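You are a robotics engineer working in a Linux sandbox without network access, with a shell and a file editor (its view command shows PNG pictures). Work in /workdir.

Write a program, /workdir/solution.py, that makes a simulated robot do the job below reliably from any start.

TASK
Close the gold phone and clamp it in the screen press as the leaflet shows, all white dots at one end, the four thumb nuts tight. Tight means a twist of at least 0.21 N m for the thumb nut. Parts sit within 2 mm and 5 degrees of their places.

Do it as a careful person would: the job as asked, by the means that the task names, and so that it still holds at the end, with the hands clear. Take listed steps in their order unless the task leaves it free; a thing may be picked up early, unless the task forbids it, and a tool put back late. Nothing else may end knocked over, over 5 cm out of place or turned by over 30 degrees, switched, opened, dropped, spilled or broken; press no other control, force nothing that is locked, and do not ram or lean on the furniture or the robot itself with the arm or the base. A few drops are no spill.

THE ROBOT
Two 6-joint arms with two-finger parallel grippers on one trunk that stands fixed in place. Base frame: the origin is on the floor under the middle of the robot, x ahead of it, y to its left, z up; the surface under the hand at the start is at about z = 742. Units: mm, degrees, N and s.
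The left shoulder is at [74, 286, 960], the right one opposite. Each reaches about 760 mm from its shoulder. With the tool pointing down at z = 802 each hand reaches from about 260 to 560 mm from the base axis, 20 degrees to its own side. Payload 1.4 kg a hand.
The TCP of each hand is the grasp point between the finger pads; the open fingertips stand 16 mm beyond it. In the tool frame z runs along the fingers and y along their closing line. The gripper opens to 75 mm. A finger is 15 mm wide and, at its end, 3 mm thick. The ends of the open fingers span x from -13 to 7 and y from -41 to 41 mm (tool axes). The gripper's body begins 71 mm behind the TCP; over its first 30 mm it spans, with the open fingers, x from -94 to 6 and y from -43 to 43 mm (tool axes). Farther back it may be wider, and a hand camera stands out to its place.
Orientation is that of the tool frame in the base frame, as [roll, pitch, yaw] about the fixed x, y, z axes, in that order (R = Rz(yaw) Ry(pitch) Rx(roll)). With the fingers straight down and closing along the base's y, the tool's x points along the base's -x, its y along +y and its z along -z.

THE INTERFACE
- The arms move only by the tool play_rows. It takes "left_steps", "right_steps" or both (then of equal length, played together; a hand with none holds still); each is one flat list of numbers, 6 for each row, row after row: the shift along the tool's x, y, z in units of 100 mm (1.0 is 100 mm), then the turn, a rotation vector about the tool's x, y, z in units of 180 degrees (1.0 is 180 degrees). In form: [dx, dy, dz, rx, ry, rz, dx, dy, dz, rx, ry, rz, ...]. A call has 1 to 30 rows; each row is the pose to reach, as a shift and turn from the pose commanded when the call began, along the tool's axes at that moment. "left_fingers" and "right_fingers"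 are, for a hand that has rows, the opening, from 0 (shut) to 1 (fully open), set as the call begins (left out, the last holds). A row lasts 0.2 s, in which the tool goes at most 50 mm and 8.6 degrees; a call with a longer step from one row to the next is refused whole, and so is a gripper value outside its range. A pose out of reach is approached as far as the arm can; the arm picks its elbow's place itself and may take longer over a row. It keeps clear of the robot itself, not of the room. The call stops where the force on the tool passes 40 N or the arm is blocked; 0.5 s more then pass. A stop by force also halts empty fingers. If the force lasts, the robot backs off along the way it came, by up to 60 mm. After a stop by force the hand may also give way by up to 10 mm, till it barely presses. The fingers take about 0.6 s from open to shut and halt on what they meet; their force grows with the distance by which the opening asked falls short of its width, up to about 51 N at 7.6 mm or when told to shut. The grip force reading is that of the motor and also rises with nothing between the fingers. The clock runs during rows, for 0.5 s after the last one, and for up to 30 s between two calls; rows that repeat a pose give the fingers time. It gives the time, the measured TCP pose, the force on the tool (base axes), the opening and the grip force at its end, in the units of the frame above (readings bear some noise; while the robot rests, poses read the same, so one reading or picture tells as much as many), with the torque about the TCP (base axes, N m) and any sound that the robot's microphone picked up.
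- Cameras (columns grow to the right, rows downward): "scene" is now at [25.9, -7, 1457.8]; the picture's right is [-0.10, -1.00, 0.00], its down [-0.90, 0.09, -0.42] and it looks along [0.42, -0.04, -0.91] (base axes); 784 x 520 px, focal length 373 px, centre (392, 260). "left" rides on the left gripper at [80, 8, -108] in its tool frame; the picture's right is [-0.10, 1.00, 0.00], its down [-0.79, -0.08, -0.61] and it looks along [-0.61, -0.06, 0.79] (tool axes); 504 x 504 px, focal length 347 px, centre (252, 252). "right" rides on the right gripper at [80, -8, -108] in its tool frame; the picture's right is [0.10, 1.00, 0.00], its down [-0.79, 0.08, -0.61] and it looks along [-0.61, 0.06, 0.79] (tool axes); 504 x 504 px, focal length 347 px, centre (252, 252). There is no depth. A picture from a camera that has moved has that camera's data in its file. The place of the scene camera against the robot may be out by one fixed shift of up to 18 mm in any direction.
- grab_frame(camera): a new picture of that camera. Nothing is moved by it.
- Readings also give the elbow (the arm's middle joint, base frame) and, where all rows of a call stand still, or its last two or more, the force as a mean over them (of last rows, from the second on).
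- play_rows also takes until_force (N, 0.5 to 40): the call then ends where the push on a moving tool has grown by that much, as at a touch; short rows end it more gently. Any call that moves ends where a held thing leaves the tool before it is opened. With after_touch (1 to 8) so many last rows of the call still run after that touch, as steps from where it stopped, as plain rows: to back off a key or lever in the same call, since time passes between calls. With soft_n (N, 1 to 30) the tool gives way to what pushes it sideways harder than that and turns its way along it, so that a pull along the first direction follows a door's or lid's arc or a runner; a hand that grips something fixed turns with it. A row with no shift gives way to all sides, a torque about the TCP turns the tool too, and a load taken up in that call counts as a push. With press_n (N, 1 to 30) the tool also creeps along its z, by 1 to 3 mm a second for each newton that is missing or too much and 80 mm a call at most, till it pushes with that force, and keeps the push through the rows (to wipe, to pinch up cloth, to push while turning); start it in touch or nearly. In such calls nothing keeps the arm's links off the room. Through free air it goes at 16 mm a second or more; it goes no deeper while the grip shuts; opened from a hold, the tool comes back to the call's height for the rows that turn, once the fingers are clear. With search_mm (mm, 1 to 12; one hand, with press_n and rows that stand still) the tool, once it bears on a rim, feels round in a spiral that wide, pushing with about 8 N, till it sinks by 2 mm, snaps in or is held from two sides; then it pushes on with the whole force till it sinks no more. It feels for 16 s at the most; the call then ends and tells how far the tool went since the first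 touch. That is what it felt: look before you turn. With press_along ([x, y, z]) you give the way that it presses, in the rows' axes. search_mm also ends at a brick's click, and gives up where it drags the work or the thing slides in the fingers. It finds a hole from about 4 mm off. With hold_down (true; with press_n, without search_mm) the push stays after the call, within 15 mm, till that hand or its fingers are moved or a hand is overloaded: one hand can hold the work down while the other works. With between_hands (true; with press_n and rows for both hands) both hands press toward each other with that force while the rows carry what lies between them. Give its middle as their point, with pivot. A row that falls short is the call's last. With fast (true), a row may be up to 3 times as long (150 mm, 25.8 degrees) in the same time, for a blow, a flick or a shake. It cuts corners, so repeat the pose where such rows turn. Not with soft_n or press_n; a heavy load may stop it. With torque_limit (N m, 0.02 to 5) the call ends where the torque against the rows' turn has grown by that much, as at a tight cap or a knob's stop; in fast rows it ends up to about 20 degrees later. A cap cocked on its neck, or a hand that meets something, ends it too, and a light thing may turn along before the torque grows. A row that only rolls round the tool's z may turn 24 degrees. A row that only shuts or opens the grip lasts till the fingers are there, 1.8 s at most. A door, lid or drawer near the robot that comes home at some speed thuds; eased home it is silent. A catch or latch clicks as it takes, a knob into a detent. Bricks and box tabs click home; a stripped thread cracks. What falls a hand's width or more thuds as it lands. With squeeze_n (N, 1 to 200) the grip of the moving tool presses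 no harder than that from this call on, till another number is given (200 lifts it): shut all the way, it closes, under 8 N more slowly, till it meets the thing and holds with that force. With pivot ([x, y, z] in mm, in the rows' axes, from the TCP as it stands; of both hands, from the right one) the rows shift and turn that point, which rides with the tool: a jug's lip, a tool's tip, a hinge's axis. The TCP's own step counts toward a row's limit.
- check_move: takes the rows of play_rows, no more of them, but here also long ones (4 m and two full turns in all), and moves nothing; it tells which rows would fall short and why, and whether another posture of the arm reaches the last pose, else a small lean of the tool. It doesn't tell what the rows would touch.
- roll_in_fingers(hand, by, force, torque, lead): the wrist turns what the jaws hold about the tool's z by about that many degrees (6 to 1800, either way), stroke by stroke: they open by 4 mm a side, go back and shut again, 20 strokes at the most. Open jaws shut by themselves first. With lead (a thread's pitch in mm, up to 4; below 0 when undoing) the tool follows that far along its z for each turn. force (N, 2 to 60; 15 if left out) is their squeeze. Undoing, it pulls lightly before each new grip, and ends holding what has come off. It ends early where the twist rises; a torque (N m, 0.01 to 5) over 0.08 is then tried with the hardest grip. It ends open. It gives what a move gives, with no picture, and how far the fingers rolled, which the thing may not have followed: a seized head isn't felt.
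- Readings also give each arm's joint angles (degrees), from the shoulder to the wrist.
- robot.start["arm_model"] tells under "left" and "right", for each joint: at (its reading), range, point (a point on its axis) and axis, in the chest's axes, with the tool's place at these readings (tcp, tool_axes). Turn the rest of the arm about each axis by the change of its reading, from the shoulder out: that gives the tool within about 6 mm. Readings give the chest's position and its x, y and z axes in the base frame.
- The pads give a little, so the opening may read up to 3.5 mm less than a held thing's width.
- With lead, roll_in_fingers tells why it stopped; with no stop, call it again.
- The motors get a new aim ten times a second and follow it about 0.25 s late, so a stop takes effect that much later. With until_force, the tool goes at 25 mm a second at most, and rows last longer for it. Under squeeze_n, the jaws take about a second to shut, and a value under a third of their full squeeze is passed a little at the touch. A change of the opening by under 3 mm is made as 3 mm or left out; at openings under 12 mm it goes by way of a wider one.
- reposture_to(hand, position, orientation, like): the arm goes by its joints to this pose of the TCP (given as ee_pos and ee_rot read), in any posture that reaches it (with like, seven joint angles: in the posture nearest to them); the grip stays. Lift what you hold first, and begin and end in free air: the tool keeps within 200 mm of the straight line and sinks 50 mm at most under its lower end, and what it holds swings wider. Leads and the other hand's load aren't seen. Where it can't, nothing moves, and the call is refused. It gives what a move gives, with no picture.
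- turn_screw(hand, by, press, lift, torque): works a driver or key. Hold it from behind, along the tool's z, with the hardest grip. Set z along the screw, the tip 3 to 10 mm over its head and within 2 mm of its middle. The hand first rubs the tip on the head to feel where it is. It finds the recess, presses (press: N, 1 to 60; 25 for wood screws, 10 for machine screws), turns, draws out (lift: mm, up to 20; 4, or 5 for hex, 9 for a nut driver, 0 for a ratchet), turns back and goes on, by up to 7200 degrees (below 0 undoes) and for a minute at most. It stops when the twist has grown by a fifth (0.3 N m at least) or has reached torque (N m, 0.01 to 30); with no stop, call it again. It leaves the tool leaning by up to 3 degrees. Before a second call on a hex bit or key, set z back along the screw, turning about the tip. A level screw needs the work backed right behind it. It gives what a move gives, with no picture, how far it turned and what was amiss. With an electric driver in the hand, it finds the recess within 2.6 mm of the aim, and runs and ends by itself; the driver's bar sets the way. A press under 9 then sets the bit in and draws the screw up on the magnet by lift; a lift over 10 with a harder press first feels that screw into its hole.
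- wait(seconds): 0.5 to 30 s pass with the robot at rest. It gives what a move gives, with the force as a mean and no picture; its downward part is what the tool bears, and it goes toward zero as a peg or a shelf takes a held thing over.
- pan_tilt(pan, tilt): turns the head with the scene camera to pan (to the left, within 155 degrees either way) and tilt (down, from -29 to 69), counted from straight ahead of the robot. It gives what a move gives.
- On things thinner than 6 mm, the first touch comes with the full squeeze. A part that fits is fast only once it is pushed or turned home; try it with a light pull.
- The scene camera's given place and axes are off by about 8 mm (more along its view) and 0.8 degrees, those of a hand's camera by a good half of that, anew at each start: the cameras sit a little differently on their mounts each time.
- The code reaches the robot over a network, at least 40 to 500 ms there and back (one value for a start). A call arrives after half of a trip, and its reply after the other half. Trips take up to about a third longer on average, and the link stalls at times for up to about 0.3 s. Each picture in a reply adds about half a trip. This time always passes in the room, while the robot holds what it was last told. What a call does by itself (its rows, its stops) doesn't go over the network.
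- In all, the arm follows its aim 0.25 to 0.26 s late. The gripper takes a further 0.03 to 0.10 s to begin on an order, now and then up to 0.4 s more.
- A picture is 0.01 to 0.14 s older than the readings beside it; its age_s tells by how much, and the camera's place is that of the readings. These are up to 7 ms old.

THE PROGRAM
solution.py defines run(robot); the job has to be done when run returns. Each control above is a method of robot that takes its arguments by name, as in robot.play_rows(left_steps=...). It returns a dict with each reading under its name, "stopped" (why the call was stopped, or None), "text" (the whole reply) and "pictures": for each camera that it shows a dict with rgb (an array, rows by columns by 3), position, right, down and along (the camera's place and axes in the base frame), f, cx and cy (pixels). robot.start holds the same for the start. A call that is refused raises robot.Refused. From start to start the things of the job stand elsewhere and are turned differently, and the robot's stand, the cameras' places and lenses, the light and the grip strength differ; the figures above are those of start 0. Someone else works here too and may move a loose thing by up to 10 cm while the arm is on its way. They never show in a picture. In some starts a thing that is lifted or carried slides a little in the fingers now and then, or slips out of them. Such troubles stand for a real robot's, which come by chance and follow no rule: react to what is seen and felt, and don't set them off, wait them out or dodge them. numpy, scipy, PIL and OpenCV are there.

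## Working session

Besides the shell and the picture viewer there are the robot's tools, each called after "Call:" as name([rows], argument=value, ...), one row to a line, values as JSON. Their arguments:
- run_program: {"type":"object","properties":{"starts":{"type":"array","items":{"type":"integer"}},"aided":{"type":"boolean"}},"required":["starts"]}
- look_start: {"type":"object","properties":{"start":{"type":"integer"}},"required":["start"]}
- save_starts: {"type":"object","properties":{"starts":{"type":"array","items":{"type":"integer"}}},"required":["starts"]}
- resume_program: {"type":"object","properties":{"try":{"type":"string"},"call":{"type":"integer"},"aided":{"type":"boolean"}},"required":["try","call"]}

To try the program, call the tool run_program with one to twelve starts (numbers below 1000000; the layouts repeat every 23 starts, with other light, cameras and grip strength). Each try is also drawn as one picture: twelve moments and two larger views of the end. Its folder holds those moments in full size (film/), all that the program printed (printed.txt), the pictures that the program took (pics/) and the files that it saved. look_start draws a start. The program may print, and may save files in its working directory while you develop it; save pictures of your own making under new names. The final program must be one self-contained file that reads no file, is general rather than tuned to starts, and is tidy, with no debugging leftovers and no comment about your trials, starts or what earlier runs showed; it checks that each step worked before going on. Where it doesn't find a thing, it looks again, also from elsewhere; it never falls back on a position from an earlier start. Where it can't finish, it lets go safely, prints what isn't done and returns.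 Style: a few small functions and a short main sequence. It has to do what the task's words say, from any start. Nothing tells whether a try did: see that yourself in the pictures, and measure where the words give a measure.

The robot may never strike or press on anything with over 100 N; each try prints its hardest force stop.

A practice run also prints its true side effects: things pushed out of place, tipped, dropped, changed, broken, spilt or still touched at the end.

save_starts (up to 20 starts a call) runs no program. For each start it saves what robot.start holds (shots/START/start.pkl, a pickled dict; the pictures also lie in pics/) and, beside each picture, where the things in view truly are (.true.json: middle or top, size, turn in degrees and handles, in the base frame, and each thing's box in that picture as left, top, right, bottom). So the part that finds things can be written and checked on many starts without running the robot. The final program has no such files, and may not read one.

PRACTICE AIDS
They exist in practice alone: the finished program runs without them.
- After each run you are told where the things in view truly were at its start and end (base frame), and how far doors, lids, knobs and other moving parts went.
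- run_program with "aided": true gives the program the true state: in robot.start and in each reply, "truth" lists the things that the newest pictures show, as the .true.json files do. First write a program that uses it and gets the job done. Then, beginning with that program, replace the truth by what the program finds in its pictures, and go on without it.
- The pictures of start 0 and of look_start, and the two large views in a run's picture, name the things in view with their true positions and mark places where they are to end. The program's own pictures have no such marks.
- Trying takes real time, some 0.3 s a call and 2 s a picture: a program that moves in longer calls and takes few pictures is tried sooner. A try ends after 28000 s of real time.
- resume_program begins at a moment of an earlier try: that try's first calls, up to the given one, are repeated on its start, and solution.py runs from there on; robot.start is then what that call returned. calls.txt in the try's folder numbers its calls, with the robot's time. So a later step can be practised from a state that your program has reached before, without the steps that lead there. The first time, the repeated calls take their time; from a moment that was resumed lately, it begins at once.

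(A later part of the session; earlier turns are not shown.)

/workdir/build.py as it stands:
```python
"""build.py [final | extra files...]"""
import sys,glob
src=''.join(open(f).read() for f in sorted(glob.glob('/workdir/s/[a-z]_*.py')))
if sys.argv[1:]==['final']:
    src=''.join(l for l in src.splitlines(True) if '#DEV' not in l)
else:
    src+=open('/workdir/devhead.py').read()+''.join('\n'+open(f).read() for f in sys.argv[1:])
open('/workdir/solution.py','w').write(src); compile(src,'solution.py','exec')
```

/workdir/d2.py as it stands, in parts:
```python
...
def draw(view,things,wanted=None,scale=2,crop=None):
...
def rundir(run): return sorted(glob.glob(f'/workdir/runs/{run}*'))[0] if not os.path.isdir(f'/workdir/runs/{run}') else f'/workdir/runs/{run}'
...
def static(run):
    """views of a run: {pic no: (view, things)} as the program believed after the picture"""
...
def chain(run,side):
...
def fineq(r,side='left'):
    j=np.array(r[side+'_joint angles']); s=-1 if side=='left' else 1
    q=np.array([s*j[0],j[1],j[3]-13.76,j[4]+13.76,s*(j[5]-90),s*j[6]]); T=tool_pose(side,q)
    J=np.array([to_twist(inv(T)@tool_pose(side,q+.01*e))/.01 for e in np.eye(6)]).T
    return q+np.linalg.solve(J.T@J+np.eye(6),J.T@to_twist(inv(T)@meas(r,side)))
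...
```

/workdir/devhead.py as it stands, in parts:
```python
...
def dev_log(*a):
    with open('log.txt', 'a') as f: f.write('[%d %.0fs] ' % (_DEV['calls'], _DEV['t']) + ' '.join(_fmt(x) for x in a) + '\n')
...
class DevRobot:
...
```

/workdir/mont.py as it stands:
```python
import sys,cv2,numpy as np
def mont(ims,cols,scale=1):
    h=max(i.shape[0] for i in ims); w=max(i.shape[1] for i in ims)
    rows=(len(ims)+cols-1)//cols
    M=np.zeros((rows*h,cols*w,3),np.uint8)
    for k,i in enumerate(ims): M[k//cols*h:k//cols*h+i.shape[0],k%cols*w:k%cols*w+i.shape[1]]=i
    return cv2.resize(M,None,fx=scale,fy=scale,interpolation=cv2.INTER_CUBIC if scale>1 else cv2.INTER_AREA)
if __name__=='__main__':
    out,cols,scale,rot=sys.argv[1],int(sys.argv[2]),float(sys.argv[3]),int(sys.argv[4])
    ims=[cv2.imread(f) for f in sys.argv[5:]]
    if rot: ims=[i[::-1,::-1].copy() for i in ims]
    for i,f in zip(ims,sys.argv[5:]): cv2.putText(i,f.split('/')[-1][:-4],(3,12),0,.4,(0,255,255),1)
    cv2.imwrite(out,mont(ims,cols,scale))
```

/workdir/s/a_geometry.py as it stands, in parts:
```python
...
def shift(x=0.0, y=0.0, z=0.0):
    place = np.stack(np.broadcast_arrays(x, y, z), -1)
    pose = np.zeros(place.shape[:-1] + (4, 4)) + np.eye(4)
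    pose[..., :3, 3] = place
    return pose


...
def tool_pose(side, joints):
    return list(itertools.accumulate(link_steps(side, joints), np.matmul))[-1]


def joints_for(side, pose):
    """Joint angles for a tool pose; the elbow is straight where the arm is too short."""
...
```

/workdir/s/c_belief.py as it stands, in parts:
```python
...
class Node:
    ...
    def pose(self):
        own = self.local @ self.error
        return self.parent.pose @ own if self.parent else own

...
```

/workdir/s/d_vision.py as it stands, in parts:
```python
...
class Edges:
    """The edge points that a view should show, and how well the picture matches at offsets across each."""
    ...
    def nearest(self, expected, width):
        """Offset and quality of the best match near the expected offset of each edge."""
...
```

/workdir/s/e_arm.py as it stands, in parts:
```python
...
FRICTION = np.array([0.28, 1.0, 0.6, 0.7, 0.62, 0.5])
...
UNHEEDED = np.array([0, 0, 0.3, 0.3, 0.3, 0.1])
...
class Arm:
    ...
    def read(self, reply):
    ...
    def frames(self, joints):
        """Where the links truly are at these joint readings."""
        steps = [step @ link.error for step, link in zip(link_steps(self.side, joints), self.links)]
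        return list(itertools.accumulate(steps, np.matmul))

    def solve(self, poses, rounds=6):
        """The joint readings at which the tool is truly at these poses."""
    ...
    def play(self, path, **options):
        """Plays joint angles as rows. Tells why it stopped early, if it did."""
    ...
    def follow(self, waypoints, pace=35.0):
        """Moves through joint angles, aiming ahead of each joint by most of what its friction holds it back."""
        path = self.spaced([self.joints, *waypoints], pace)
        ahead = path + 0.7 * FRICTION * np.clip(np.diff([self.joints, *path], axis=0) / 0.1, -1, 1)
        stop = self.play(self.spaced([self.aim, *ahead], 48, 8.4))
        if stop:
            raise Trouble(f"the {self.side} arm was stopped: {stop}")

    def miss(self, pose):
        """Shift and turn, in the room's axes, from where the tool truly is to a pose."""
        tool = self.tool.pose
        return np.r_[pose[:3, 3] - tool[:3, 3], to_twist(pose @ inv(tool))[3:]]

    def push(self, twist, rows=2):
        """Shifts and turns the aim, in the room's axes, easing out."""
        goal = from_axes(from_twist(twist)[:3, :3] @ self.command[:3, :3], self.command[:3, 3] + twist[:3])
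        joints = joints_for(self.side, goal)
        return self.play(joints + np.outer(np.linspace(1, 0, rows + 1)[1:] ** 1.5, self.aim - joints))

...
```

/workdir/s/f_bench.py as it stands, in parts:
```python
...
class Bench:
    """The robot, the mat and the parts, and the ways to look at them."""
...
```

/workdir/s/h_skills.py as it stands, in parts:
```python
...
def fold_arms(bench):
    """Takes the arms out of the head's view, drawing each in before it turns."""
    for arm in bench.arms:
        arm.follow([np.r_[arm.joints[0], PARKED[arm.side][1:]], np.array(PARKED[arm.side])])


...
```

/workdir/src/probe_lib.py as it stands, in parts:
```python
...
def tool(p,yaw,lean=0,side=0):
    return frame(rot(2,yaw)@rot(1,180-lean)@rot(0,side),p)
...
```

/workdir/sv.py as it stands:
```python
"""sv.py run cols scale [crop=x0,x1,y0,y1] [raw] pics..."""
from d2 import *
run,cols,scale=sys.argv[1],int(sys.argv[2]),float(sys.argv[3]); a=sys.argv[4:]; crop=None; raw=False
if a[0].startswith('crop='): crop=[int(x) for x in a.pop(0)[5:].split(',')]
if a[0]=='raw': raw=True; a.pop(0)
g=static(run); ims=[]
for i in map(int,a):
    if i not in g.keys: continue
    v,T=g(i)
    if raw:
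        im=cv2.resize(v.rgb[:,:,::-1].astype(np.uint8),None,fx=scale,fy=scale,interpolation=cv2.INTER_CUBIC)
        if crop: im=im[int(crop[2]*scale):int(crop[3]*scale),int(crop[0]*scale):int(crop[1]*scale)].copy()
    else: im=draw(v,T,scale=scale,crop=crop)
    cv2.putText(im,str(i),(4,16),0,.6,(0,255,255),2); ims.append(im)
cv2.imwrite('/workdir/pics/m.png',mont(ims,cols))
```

```bash
cd /workdir && python3 - <<'E'
from d2 import *
for c in chain('015','left'):
    if 343<=c['n']<=368:
        q=fineq(c['r']); print(c['n'],len(c['Q'])-1,'daim',c['Q'][-1]-c['Q'][0],'dq',(q-p if 'p' in dir() else 0),'lag',c['Q'][-1]-q); p=q
E
```

```text
343 11 daim [ 0.26  2.7   6.05 -8.03  0.32  0.33] dq 0 lag [ 0.15  0.45  0.53 -0.9   0.36  0.6 ]
344 2 daim [ 0.03  0.15 -0.47  0.22  0.03  0.19] dq [-0.02  0.05  0.27 -0.65 -0.1   0.28] lag [ 0.2   0.54 -0.21 -0.03  0.5   0.52]
346 2 daim [ 0.02  0.4   0.26 -0.7   0.08  0.01] dq [-0.02  0.22  0.02 -0.16  0.04  0.04] lag [ 0.24  0.71  0.03 -0.58  0.53  0.49]
347 2 daim [ 0.03  0.38  0.13 -0.53  0.05  0.03] dq [ 0.05  0.45  0.04 -0.21 -0.01 -0.01] lag [ 0.22  0.65  0.13 -0.9   0.6   0.53]
348 2 daim [ 0.01  0.17 -0.1  -0.19  0.1  -0.  ] dq [-0.05  0.33 -0.   -0.09  0.04  0.03] lag [ 0.28  0.49  0.04 -0.99  0.65  0.49]
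349 2 daim [ 0.03 -0.06  0.02 -0.26  0.05  0.03] dq [ 0.14  0.01 -0.   -0.64  0.25  0.14] lag [ 0.17  0.42  0.06 -0.61  0.44  0.38]
350 2 daim [-0.02 -0.22  0.3  -0.08 -0.   -0.02] dq [-0.01 -0.02  0.16 -0.26  0.02  0.04] lag [ 0.16  0.22  0.2  -0.43  0.42  0.31]
351 2 daim [-0.02 -0.3   0.36 -0.07 -0.01 -0.04] dq [-0.01 -0.03  0.05 -0.    0.   -0.01] lag [ 0.15 -0.05  0.52 -0.5   0.41  0.28]
352 2 daim [-0.01 -0.27  0.3  -0.04 -0.   -0.03] dq [ 0.03 -0.03  0.08 -0.09  0.04  0.02] lag [ 0.12 -0.29  0.74 -0.45  0.36  0.23]
353 2 daim [-0.02 -0.28  0.31 -0.03 -0.01 -0.04] dq [-0.01 -0.06  0.11 -0.09  0.   -0.  ] lag [ 0.1  -0.51  0.94 -0.39  0.36  0.19]
354 2 daim [-0.01 -0.26  0.28 -0.02 -0.01 -0.04] dq [-0.03 -0.22  0.47 -0.44  0.02 -0.03] lag [ 0.12 -0.55  0.75  0.03  0.34  0.17]
355 2 daim [ 0.01 -0.25  0.21  0.04 -0.   -0.  ] dq [ 0.03 -0.12  0.17 -0.03 -0.01  0.02] lag [ 0.1  -0.67  0.79  0.1   0.34  0.15]
356 2 daim [-0.01 -0.15  0.06  0.09 -0.   -0.03] dq [-0.01  0.02 -0.    0.02 -0.02 -0.  ] lag [ 0.11 -0.84  0.85  0.17  0.36  0.13]
357 2 daim [-0.01 -0.14  0.03  0.11 -0.   -0.02] dq [-0.   -0.19  0.36 -0.04  0.02  0.  ] lag [ 0.1  -0.79  0.51  0.32  0.34  0.1 ]
359 2 daim [-0.05  0.25 -0.43  0.18 -0.04 -0.13] dq [ 0.01 -0.    0.01  0.   -0.    0.  ] lag [ 0.05 -0.53  0.08  0.49  0.3  -0.03]
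360 2 daim [-0.05  0.26 -0.44  0.19 -0.04 -0.13] dq [-0.04  0.01  0.   -0.01  0.01 -0.02] lag [ 0.04 -0.29 -0.37  0.69  0.25 -0.14]
361 2 daim [-0.02  0.26 -0.46  0.21 -0.04 -0.1 ] dq [ 0.01 -0.01  0.02  0.02 -0.    0.01] lag [-0.   -0.02 -0.85  0.88  0.22 -0.25]
362 2 daim [-0.03  0.29 -0.52  0.24 -0.04 -0.11] dq [-0.14 -0.02 -0.46  0.34 -0.08 -0.28] lag [ 0.1   0.3  -0.91  0.78  0.26 -0.08]
363 2 daim [ 0.04  0.22 -0.05 -0.15 -0.04  0.04] dq [ 0.06  0.04 -0.01 -0.03 -0.    0.03] lag [ 0.09  0.48 -0.95  0.66  0.23 -0.07]
364 2 daim [ 0.    0.2  -0.05 -0.12 -0.04  0.01] dq [ 0.03 -0.01 -0.17  0.06  0.02  0.01] lag [ 0.06  0.69 -0.83  0.48  0.17 -0.08]
365 2 daim [-0.04  0.15  0.19 -0.28 -0.1  -0.02] dq [-0.02  0.06 -0.03 -0.02  0.   -0.01] lag [ 0.04  0.78 -0.6   0.21  0.06 -0.09]
366 2 daim [-0.02  0.11  0.2  -0.26 -0.1  -0.01] dq [ 0.02 -0.    0.    0.   -0.    0.01] lag [-0.01  0.89 -0.4  -0.05 -0.03 -0.11]
367 2 daim [-0.04  0.12  0.19 -0.26 -0.1  -0.03] dq [-0.03  0.4  -0.01 -0.03 -0.08  0.05] lag [-0.02  0.61 -0.19 -0.27 -0.05 -0.19]
```

```bash
cd /workdir && cat > x2.py <<'E'
def run(robot):
    robot = DevRobot(robot)
    bench = Bench(robot)
    fold_arms(bench)
    arm = bench.arms[0]
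    W = np.array((1, 1, 0.4, 0.4, 0.4, 0.8))
    def jac():
        T = arm.tool.pose
        return np.array([arm.miss(P) for P in arm.frames(arm.joints + .1 * np.eye(6))[-1]]).T * 10
    for name in 'ABCD':
        rng = np.random.default_rng(0)
        for k in range(10):
            q0 = np.array([-15., 45, 45, 75, 0, 10]) + (k % 5 - 1) * np.array([0, -5, 9, -6, 0, 0]) * 1.3 + rng.normal(0, [2, 1, 1, 3, 10, 30]); P = tool_pose('left', q0)
            arm.follow([joints_for('left', shift(z=30) @ P)])
            arm.follow([q0], 4)
            H = []; boost = np.zeros(6)
            for i in range(12):
                e = arm.miss(P); H.append(norm(e * W))
                if H[-1] < .7: break
                J = jac(); lag = arm.aim - arm.joints; a = arm.aim; q = arm.joints
                if name == 'A':
                    arm.push(0.7 * np.clip(e - np.clip(e, -UNHEEDED, UNHEEDED), -6, 6)); continue
                if name == 'B':
                    d = np.linalg.solve(J, e)
                    big = np.abs(d) > .15 * FRICTION
                    s = np.sign(d)
                    lag = np.where(big, s * np.maximum(s * lag, .4 * FRICTION), lag) + .6 * d
                else:
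                    best = (np.inf,)
                    for use in itertools.product((0, 1), repeat=6):
                        A = J * W[:, None] * use
                        d = np.linalg.solve(A.T @ A + .2 * np.eye(6), A.T @ (e * W))
                        c = norm(A @ d - e * W) ** 2 + np.dot(use, (.12, .1, .2, .1, .06, .03)) + .2 * d @ d
                        if c < best[0]: best = (c, d, np.array(use))
                    _, d, use = best; s = np.sign(d)
                    if name == 'C':
                        lag = np.where(use, s * np.maximum(s * lag, .6 * FRICTION) + .8 * d, np.clip(lag, -.3 * FRICTION, .3 * FRICTION))
                    else:
                        arm.play([q + use * (1.2 * d + s * FRICTION * (1.1 + boost)), q + d])
                        r = (arm.joints - q) / (d + 1e-9)
                        boost += use * np.where(r < .4, .2, np.where(r > 1.6, -.15, 0))
                        continue
                b = q + lag
                arm.play(b + np.outer([.55, .2, 0], a - b))
            dev_log(name, int(q0[2]), len(H) - 1, np.round(H, 1))
E
python3 build.py x2.py
```

```text
(no output)
```

Call:
run_program(starts=[3,4], aided=true)

```text
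start 3: the program ran to its end; ended at 500 s after 376 calls; force stops 0; side effects: none; picture: runs/019_start3/film.png
truly, at the start (base frame, mm): screen press base middle [559.0, 240.0, 770.0], turned -44.0 degrees; pressing pad middle [269.0, 190.0, 744.0], turned -49.0 degrees; open gold phone middle [643.0, 99.0, 745.0], turned 43.0 degrees; small logic board middle [539.0, 36.0, 744.0], turned 117.0 degrees; narrow silver battery middle [568.0, -88.0, 744.0], turned -140.0 degrees; small phone screen middle [712.0, 46.0, 751.0], turned 43.0 degrees; pressing pad middle [402.0, 106.0, 744.0], turned 36.0 degrees; press plate middle [367.0, 298.0, 756.0], turned 47.0 degrees; thumb nut middle [451.0, 36.0, 749.0], turned -142.0 degrees; thumb nut middle [500.0, -64.0, 749.0], turned -179.0 degrees; thumb nut middle [623.0, -31.0, 749.0], turned -152.0 degrees; thumb nut middle [447.0, 216.0, 749.0], turned -28.0 degrees; shield can middle [194.0, 322.0, 744.0], turned -45.0 degrees; tablet main board middle [223.0, 400.0, 751.0], turned -45.0 degrees; tablet battery middle [325.0, 445.0, 745.0], turned -45.0 degrees; tablet battery middle [269.0, 502.0, 745.0], turned -45.0 degrees
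truly, at the end (base frame, mm): screen press base middle [559.0, 240.0, 770.0], turned -44.0 degrees; pressing pad middle [269.0, 190.0, 744.0], turned -49.0 degrees; open gold phone middle [643.0, 99.0, 745.0], turned 43.0 degrees; small logic board middle [539.0, 36.0, 744.0], turned 117.0 degrees; narrow silver battery middle [568.0, -88.0, 744.0], turned -140.0 degrees; small phone screen middle [712.0, 46.0, 751.0], turned 43.0 degrees; pressing pad middle [402.0, 106.0, 744.0], turned 36.0 degrees; press plate middle [367.0, 298.0, 756.0], turned 47.0 degrees; thumb nut middle [451.0, 36.0, 749.0], turned -142.0 degrees; thumb nut middle [500.0, -64.0, 749.0], turned -179.0 degrees; thumb nut middle [623.0, -31.0, 749.0], turned -152.0 degrees; thumb nut middle [447.0, 216.0, 749.0], turned -28.0 degrees; press leaflet middle [707.0, 384.0, 873.0], turned -41.0 degrees; tablet battery middle [325.0, 445.0, 745.0], turned -45.0 degrees; shield can middle [194.0, 322.0, 744.0], turned -45.0 degrees; tablet main board middle [223.0, 400.0, 751.0], turned -45.0 degrees

start 4: the program ran to its end; ended at 353 s after 251 calls; force stops 0; side effects: none; picture: runs/019_start4/film.png
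truly, at the start (base frame, mm): screen press base middle [509.0, 54.0, 770.0], turned -2.0 degrees; pressing pad middle [269.0, 62.0, 744.0], turned -44.0 degrees; open gold phone middle [646.0, -40.0, 745.0], turned 39.0 degrees; small logic board middle [467.0, -130.0, 744.0], turned 67.0 degrees; narrow silver battery middle [573.0, -198.0, 744.0], turned 126.0 degrees; small phone screen middle [702.0, -102.0, 751.0], turned 42.0 degrees; pressing pad middle [371.0, -45.0, 744.0], turned 138.0 degrees; press plate middle [403.0, 198.0, 756.0], turned 45.0 degrees; thumb nut middle [574.0, -121.0, 749.0], turned 131.0 degrees; thumb nut middle [550.0, -266.0, 749.0], turned -62.0 degrees; thumb nut middle [661.0, -197.0, 749.0], turned -31.0 degrees; thumb nut middle [333.0, 86.0, 749.0], turned 134.0 degrees; shield can middle [194.0, 180.0, 744.0], turned -45.0 degrees; tablet main board middle [223.0, 258.0, 751.0], turned -45.0 degrees; tablet battery middle [325.0, 304.0, 745.0], turned -45.0 degrees; tablet battery middle [269.0, 361.0, 745.0], turned -45.0 degrees
truly, at the end (base frame, mm): screen press base middle [509.0, 54.0, 770.0], turned -2.0 degrees; pressing pad middle [269.0, 62.0, 744.0], turned -44.0 degrees; open gold phone middle [646.0, -40.0, 745.0], turned 39.0 degrees; small logic board middle [467.0, -130.0, 744.0], turned 67.0 degrees; narrow silver battery middle [573.0, -198.0, 744.0], turned 126.0 degrees; small phone screen middle [702.0, -102.0, 751.0], turned 42.0 degrees; pressing pad middle [371.0, -45.0, 744.0], turned 138.0 degrees; press plate middle [403.0, 198.0, 756.0], turned 45.0 degrees; thumb nut middle [574.0, -121.0, 749.0], turned 131.0 degrees; thumb nut middle [550.0, -266.0, 749.0], turned -62.0 degrees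; thumb nut middle [661.0, -197.0, 749.0], turned -31.0 degrees; thumb nut middle [333.0, 86.0, 749.0], turned 134.0 degrees; press leaflet middle [661.0, 286.0, 873.0], turned -44.0 degrees; tablet battery middle [325.0, 304.0, 745.0], turned -45.0 degrees; tablet main board middle [223.0, 258.0, 751.0], turned -45.0 degrees; tablet battery middle [269.0, 361.0, 745.0], turned -45.0 degrees
```

```bash
cd /workdir; paste <(cut -d']' -f2- runs/019_start3/log.txt | awk '{printf "%-62s\n",$0}') <(cut -d']' -f2- runs/019_start4/log.txt); ls -l --time-style=full-iso runs/019_start*/{solution.py,log.txt,film.png}
```

```text
 A 33 11 [2.4 1.4 3.9 2.1 2.3 3.2 1.8 2.1 2.4 1.3 1.5 1.2]    	 A 33 3 [2.  1.4 0.9 0.5]
 A 44 11 [2.5 1.3 0.9 1.1 1.1 1.  1.  0.9 1.3 1.3 1.2 2.5]    	 A 44 10 [1.6 1.6 1.3 1.1 1.2 1.1 1.1 1.  1.  0.9 0.6]
 A 55 11 [2.4 2.4 2.1 2.1 1.5 1.5 1.3 1.1 2.9 2.5 2.1 1.3]    	 A 55 6 [1.8 1.  1.7 1.6 1.7 1.3 0.5]
 A 68 11 [0.9 0.9 1.  1.6 1.6 1.3 2.5 2.6 2.4 1.3 1.3 1.4]    	 A 68 6 [0.9 1.6 1.7 1.6 1.6 1.4 0.3]
 A 79 0 [0.5]                                                 	 A 79 2 [1.  0.7 0.5]
 A 33 11 [2.4 2.7 2.3 0.8 0.9 0.8 1.4 1.9 1.9 2.  2.1 2.2]    	 A 33 4 [2.4 1.6 1.7 0.8 0.5]
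 A 45 11 [2.  1.9 1.8 0.9 1.2 0.9 1.1 1.  1.3 3.6 2.3 2. ]    	 A 45 3 [2.2 1.9 1.6 0.6]
 A 56 11 [1.8 1.  0.9 1.1 1.2 1.8 1.6 2.  1.4 1.2 1.  1.5]    	 A 56 1 [0.8 0.6]
 A 68 2 [2.6 1.9 0.4]                                         	 A 68 5 [1.4 0.9 1.6 2.7 2.6 0.6]
 A 80 1 [1.4 0.6]                                             	 A 80 0 [0.6]
 B 33 5 [2.3 1.6 0.9 0.8 2.1 0.4]                             	 B 33 1 [2.1 0.6]
 B 44 11 [3.1 2.3 1.1 1.3 1.3 2.  2.1 0.9 1.7 1.5 1.4 1.3]    	 B 44 4 [2.4 1.6 1.1 1.2 0.7]
 B 55 6 [2.1 1.3 1.  1.  2.  0.8 0.5]                         	 B 55 7 [1.4 2.  1.4 1.3 0.9 1.  0.9 0.4]
 B 68 11 [1.6 2.  1.6 1.5 1.6 1.3 2.5 1.1 1.4 1.4 1.3 1. ]    	 B 68 10 [1.2 1.1 1.2 1.4 1.1 2.2 1.1 1.5 1.6 1.1 0.7]
 B 79 5 [1.3 0.9 1.2 2.1 0.7 0.5]                             	 B 79 4 [1.6 1.1 1.1 1.3 0.6]
 B 33 11 [3.4 2.  1.7 2.5 1.  2.3 1.1 2.1 1.7 1.1 1.  1. ]    	 B 33 3 [2.1 1.1 1.  0.7]
 B 45 11 [2.1 1.6 1.3 1.5 1.2 2.1 1.  1.2 0.8 0.8 1.9 2.1]    	 B 45 9 [1.8 1.7 2.5 0.7 1.4 0.9 0.9 1.5 1.4 0.5]
 B 56 7 [1.7 0.9 1.  2.3 1.6 0.7 1.9 0.2]                     	 B 56 1 [1.  0.6]
 B 68 5 [2.6 1.5 1.4 0.7 0.7 0.4]                             	 B 68 5 [1.9 1.3 1.2 0.9 0.9 0.3]
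 B 80 0 [0.4]                                                 	 B 80 6 [1.4 1.2 1.  1.  0.9 0.8 0.4]
 C 33 7 [2.  2.4 1.5 4.3 0.8 1.8 1.1 0.7]                     	 C 33 2 [1.9 1.  0.4]
 C 44 9 [2.8 1.6 1.2 1.4 1.1 1.4 0.9 0.8 1.8 0.6]             	 C 44 9 [2.2 1.3 0.9 0.7 0.8 0.7 1.  0.8 1.4 0.7]
 C 55 3 [2.2 1.2 1.1 0.3]                                     	 C 55 5 [1.  2.2 0.9 0.8 1.8 0.5]
 C 68 2 [1.8 1.  0.6]                                         	 C 68 2 [1.9 1.5 0.4]
 C 79 7 [0.7 1.2 1.3 0.9 0.8 1.9 0.8 0.5]                     	 C 79 1 [0.8 0.6]
 C 33 2 [2.  1.3 0.6]                                         	 C 33 2 [2.4 1.4 0.6]
 C 45 10 [2.4 2.  2.  1.4 1.3 1.8 1.2 0.9 0.9 0.9 0.5]        	 C 45 2 [2.2 2.  0.5]
 C 56 5 [2.  0.7 1.4 0.9 0.9 0.6]                             	 C 56 2 [0.7 1.2 0.5]
 C 68 4 [2.6 1.8 1.3 0.7 0.5]                                 	 C 68 4 [1.5 1.5 2.  1.5 0.6]
 C 80 7 [1.7 1.7 0.8 1.2 1.3 1.2 0.8 0.5]                     	 C 80 4 [0.8 1.8 0.8 0.8 0.6]
 D 33 11 [2.2 0.9 2.5 3.1 2.2 0.8 2.1 2.1 1.9 1.7 1.  3. ]    	 D 33 5 [2.4 3.4 1.8 1.7 1.7 0.7]
 D 44 11 [2.4 4.  2.3 3.  2.2 2.7 1.3 1.1 0.8 1.  0.9 2.2]    	 D 44 3 [2.  1.9 1.3 0.6]
 D 55 3 [1.6 2.4 1.5 0.5]                                     	 D 55 10 [1.5 1.4 1.6 0.8 0.9 0.9 1.  1.3 1.  1.  0.5]
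 D 68 4 [1.9 0.9 1.  2.  0.7]                                 	 D 68 11 [2.4 1.3 2.3 1.1 1.  0.9 0.8 1.3 1.2 1.2 0.9 0.5]
 D 79 2 [0.9 1.5 0.7]                                         	 D 79 2 [1.2 0.8 0.6]
 D 33 11 [2.2 1.  0.7 1.2 0.8 2.7 2.4 1.9 3.2 1.2 1.3 1.6]    	 D 33 10 [2.3 2.4 1.5 1.4 1.5 1.3 1.6 1.7 2.3 2.2 0.5]
 D 45 11 [2.3 2.5 1.3 1.1 0.9 1.6 1.2 1.4 1.3 2.4 1.3 2. ]    	 D 45 2 [2.9 2.  0.4]
 D 56 4 [2.  0.9 1.7 1.7 0.5]                                 	 D 56 1 [1.3 0.5]
 D 68 11 [2.  1.7 0.9 1.8 1.4 1.2 1.6 1.1 1.2 0.8 1.1 2. ]    	 D 68 2 [1.5 1.3 0.6]
 D 80 2 [1.3 0.8 0.4]                                         	 D 80 0 [0.6]
-rw-r--r-- 1 agent agent 1319101 1970-01-01 00:00:00.000000000 +0000 runs/019_start3/film.png
-rw-r--r-- 1 agent agent    2076 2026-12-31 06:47:09.446929124 +0000 runs/019_start3/log.txt
-rw-r--r-- 1 agent agent   57010 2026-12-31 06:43:05.106640618 +0000 runs/019_start3/solution.py
-rw-r--r-- 1 agent agent 1377464 1970-01-01 00:00:00.000000000 +0000 runs/019_start4/film.png
-rw-r--r-- 1 agent agent    1614 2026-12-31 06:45:59.332575284 +0000 runs/019_start4/log.txt
-rw-r--r-- 1 agent agent   57010 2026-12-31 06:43:04.924295208 +0000 runs/019_start4/solution.py
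```

```bash
cd /workdir
python3 - <<'E'
from d2 import *
import re
for run in ('019_start3','019_start4'):
    L=open(rundir(run)+'/log.txt').read(); b=[int(x) for x in re.findall(r'\[(\d+) \d+s\] B',L)][-1]; e=[int(x) for x in re.findall(r'\[(\d+) \d+s\] C',L)][-1]
    R=[]; F=[]
    for c in chain(run,'left'):
        q=fineq(c['r'])
        if 'p' in dir():
            if b<c['n']<=e and len(c['Q'])==4: R.append((c['Q'][-1]-p,q-p))
            if len(c['Q'])>6: F.append((c['Q'][-1]-q,q-p))
        p=q
    R=np.array(R);F=np.array(F); print(run)
    for k in range(6):
        a=R[:,0,k]/FRICTION[k]; d=R[:,1,k]*np.sign(a)/FRICTION[k]; s='J%d'%(k+1)
        for lo,hi in ((0,.45),(.45,.75),(.75,.9),(.9,1.1),(1.1,1.3),(1.3,1.6),(1.6,3)):
            m=(abs(a)>=lo)&(abs(a)<hi); s+=' | %2d %5.2f±%.2f'%(m.sum(),d[m].mean(),d[m].std()) if m.any() else ' |              '
        for sg in (1,-1):
            m=F[:,1,k]*sg>1
            if m.any(): s+=' rest%+d %.2f±%.2f'%(sg,F[m,0,k].mean()/FRICTION[k],F[m,0,k].std()/FRICTION[k])
        print(s)
E
```

```text
019_start3
J1 | 42 -0.09±0.24 |               |  2  0.11±0.02 |  5  0.47±0.34 |  2  0.31±0.10 |               |  5  0.60±0.28 rest-1 -0.38±0.00
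J2 | 26  0.02±0.08 |  4  0.05±0.03 |  7  0.08±0.05 | 10  0.26±0.12 |  1  0.15±0.00 |  2  0.15±0.05 |  6  0.68±0.26 rest+1 0.44±0.37 rest-1 -1.36±0.27
J3 | 53  0.12±0.43 |  2  0.81±0.32 |               |               |               |  1  1.16±0.00 |               rest+1 1.22±0.70 rest-1 3.20±0.00
J4 | 20  0.02±0.09 |  9  0.25±0.20 |  9  0.29±0.32 |  8  0.41±0.49 |  6  0.53±0.31 |  3  0.37±0.26 |  2  0.95±0.30 rest+1 0.55±0.18 rest-1 -1.24±0.47
J5 | 22 -0.02±0.06 |  3  0.13±0.14 | 10  0.13±0.11 | 17  0.27±0.20 |  2  0.34±0.01 |  3  0.41±0.11 |  1  2.14±0.00 rest-1 -0.91±0.17
J6 | 50  0.02±0.10 |               |  2  0.01±0.04 |  3  0.24±0.24 |  1  0.43±0.00 |               |               rest+1 0.84±0.08 rest-1 -0.46±0.22
019_start4
J1 | 26 -0.04±0.22 |               |               |  2  0.17±0.18 |  2  0.21±0.13 |  2  0.14±0.01 |  1  0.56±0.00 rest+1 1.88±1.22 rest-1 -0.15±0.00
J2 | 17 -0.01±0.05 |  5  0.10±0.06 |  1  0.05±0.00 |  3  0.06±0.03 |  1  0.08±0.00 |  3  0.21±0.04 |  3  0.72±0.10 rest+1 0.39±0.37 rest-1 -1.24±0.37
J3 | 32  0.13±0.32 |  1  0.00±0.00 |               |               |               |               |               rest+1 1.07±0.60 rest-1 3.36±0.00
J4 | 14  0.13±0.22 |  4 -0.03±0.24 |  7  0.30±0.19 |  5  0.58±0.26 |  3  0.74±0.11 |  1  0.80±0.00 |               rest+1 -0.16±0.87 rest-1 -0.90±0.41
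J5 | 14 -0.02±0.04 |  2  0.21±0.01 |  3  0.17±0.10 |  6  0.22±0.17 |  5  0.31±0.16 |  3  0.67±0.31 |  1  1.76±0.00 rest+1 0.68±0.00 rest-1 -0.88±0.31
J6 | 32  0.03±0.09 |               |               |  1  0.52±0.00 |               |               |               rest+1 1.18±0.02 rest-1 -0.78±0.16
```

```bash
cd /workdir && python3 sv.py 018 4 2.4 crop=160,350,170,360 91 92 95 97 98 99 100 101
```

```text
(no output)
```

View /workdir/pics/m.png

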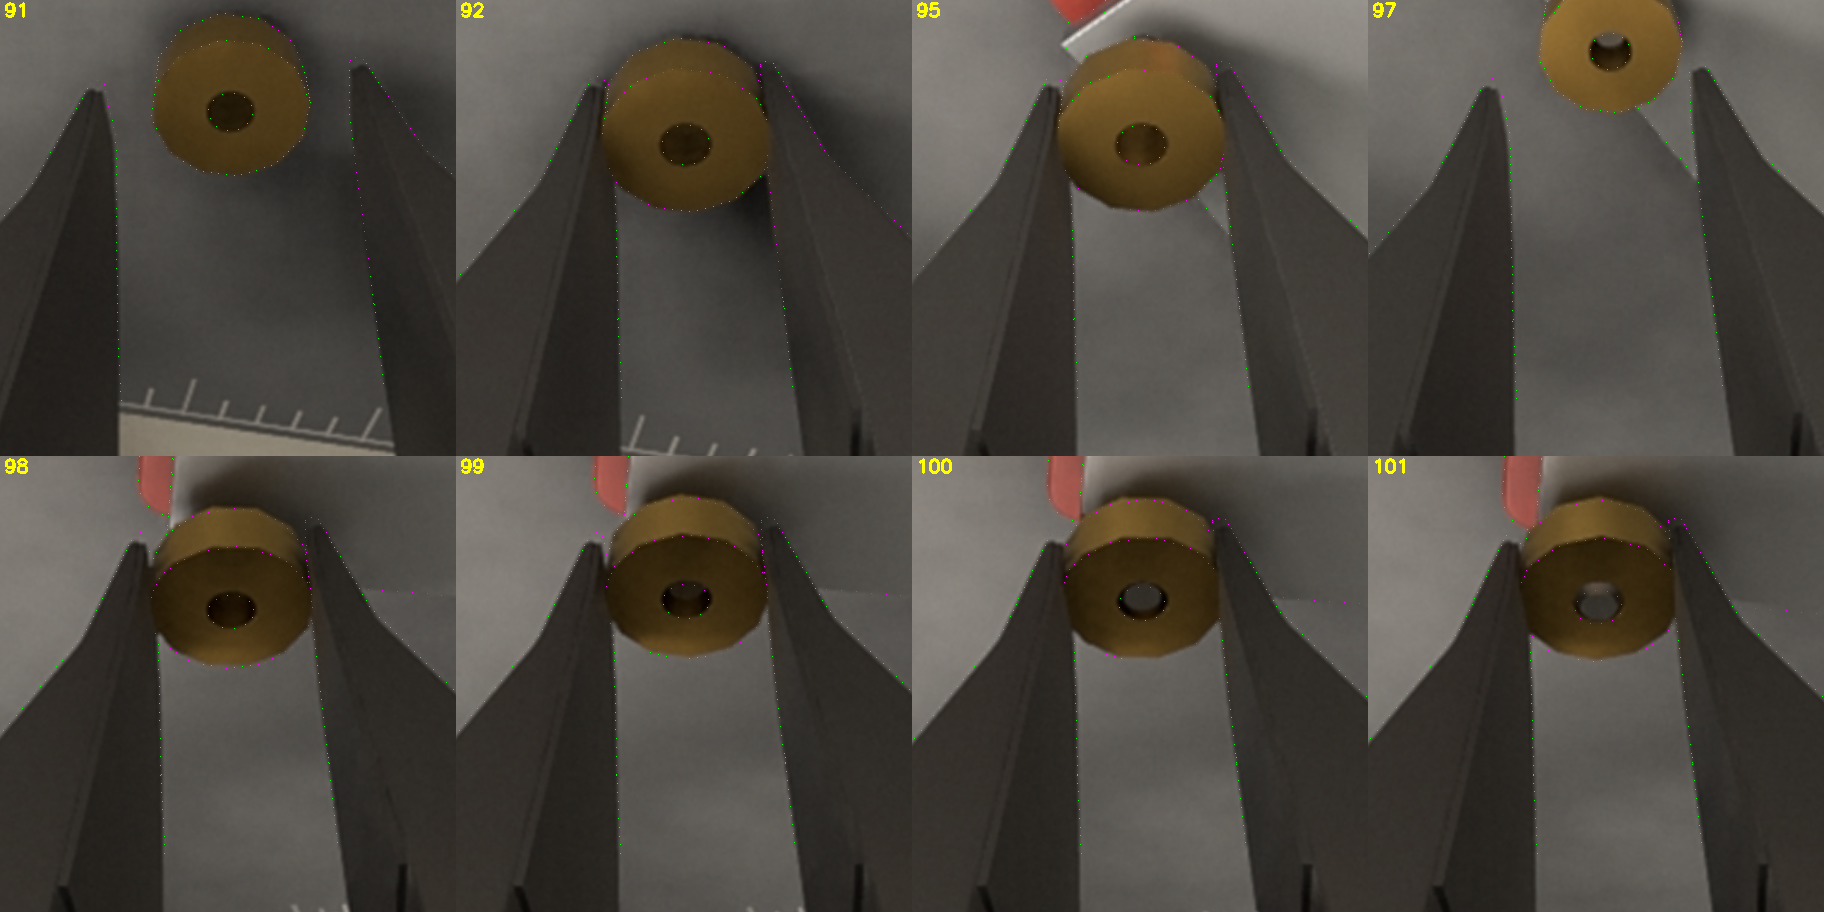

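```bash
cd /workdir && python3 - <<'E'
from d2 import *
g=static('018'); v,T=g(100)
n=max([t for t in T if t.kind=='nut'],key=lambda t:t.pose[2,3])
E=Edges(v,T,[n],1,4); off,q=E.nearest(np.zeros(len(E.owner)),3)
for i in range(0,len(off),6): print(E.pixels[i].round(),E.normal[i].round(1),off[i].round(1),q[i].round(2),E.score[i].max().round(2),E.pattern[i].sum(0).round())
cv2.imwrite('pics/m.png',draw(v,T,[n],8,(205,305,175,265)))
E
```

```text
[253. 255.] [-0.1 -1. ] 1.8 0.58 0.6 [22. 40. 95.]
[247. 254.] [-0.2  1. ] -0.9 0.5 0.58 [-22. -40. -95.]
[275. 249.] [0.5 0.9] -1.2 0.0 0.38 [-22. -40. -95.]
[267. 190.] [-0.3  1. ] 1.4 0.0 0.05 [-114.   24.   62.]
[253. 188.] [-0.1 -1. ] -2.5 0.0 0.23 [114. -24. -62.]
[228. 199.] [-0.6 -0.8] -0.2 0.84 0.69 [ 15.  59. -12.]
[272. 207.] [-0.3  1. ] -3.8 0.0 0.15 [51. 16. 38.]
[250. 205.] [-0.1 -1. ] -3.8 0.0 0.01 [-51. -16. -38.]
[236. 209.] [-0.6 -0.8] -3.8 0.0 0.1 [-51. -16. -38.]
[257. 238.] [-0.1 -1. ] 0.3 0.63 0.62 [-105.  -32.  -79.]
[265. 230.] [ 1.  -0.2] 1.3 1.0 0.78 [105.  32.  79.]
```

View /workdir/pics/m.png

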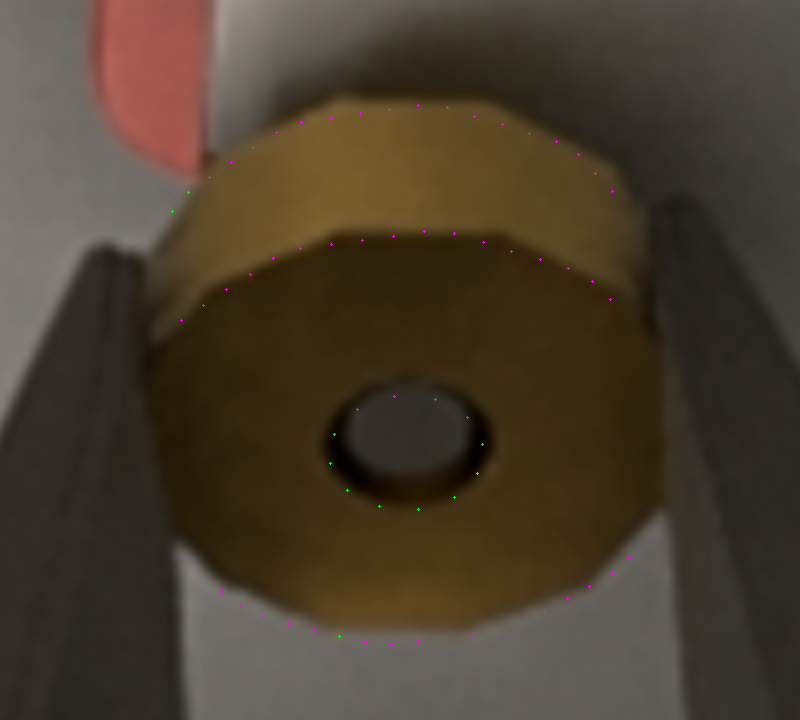

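```bash
cd /workdir && python3 sv.py 015 2 1.8 40 65 58 60
```

```text
(no output)
```

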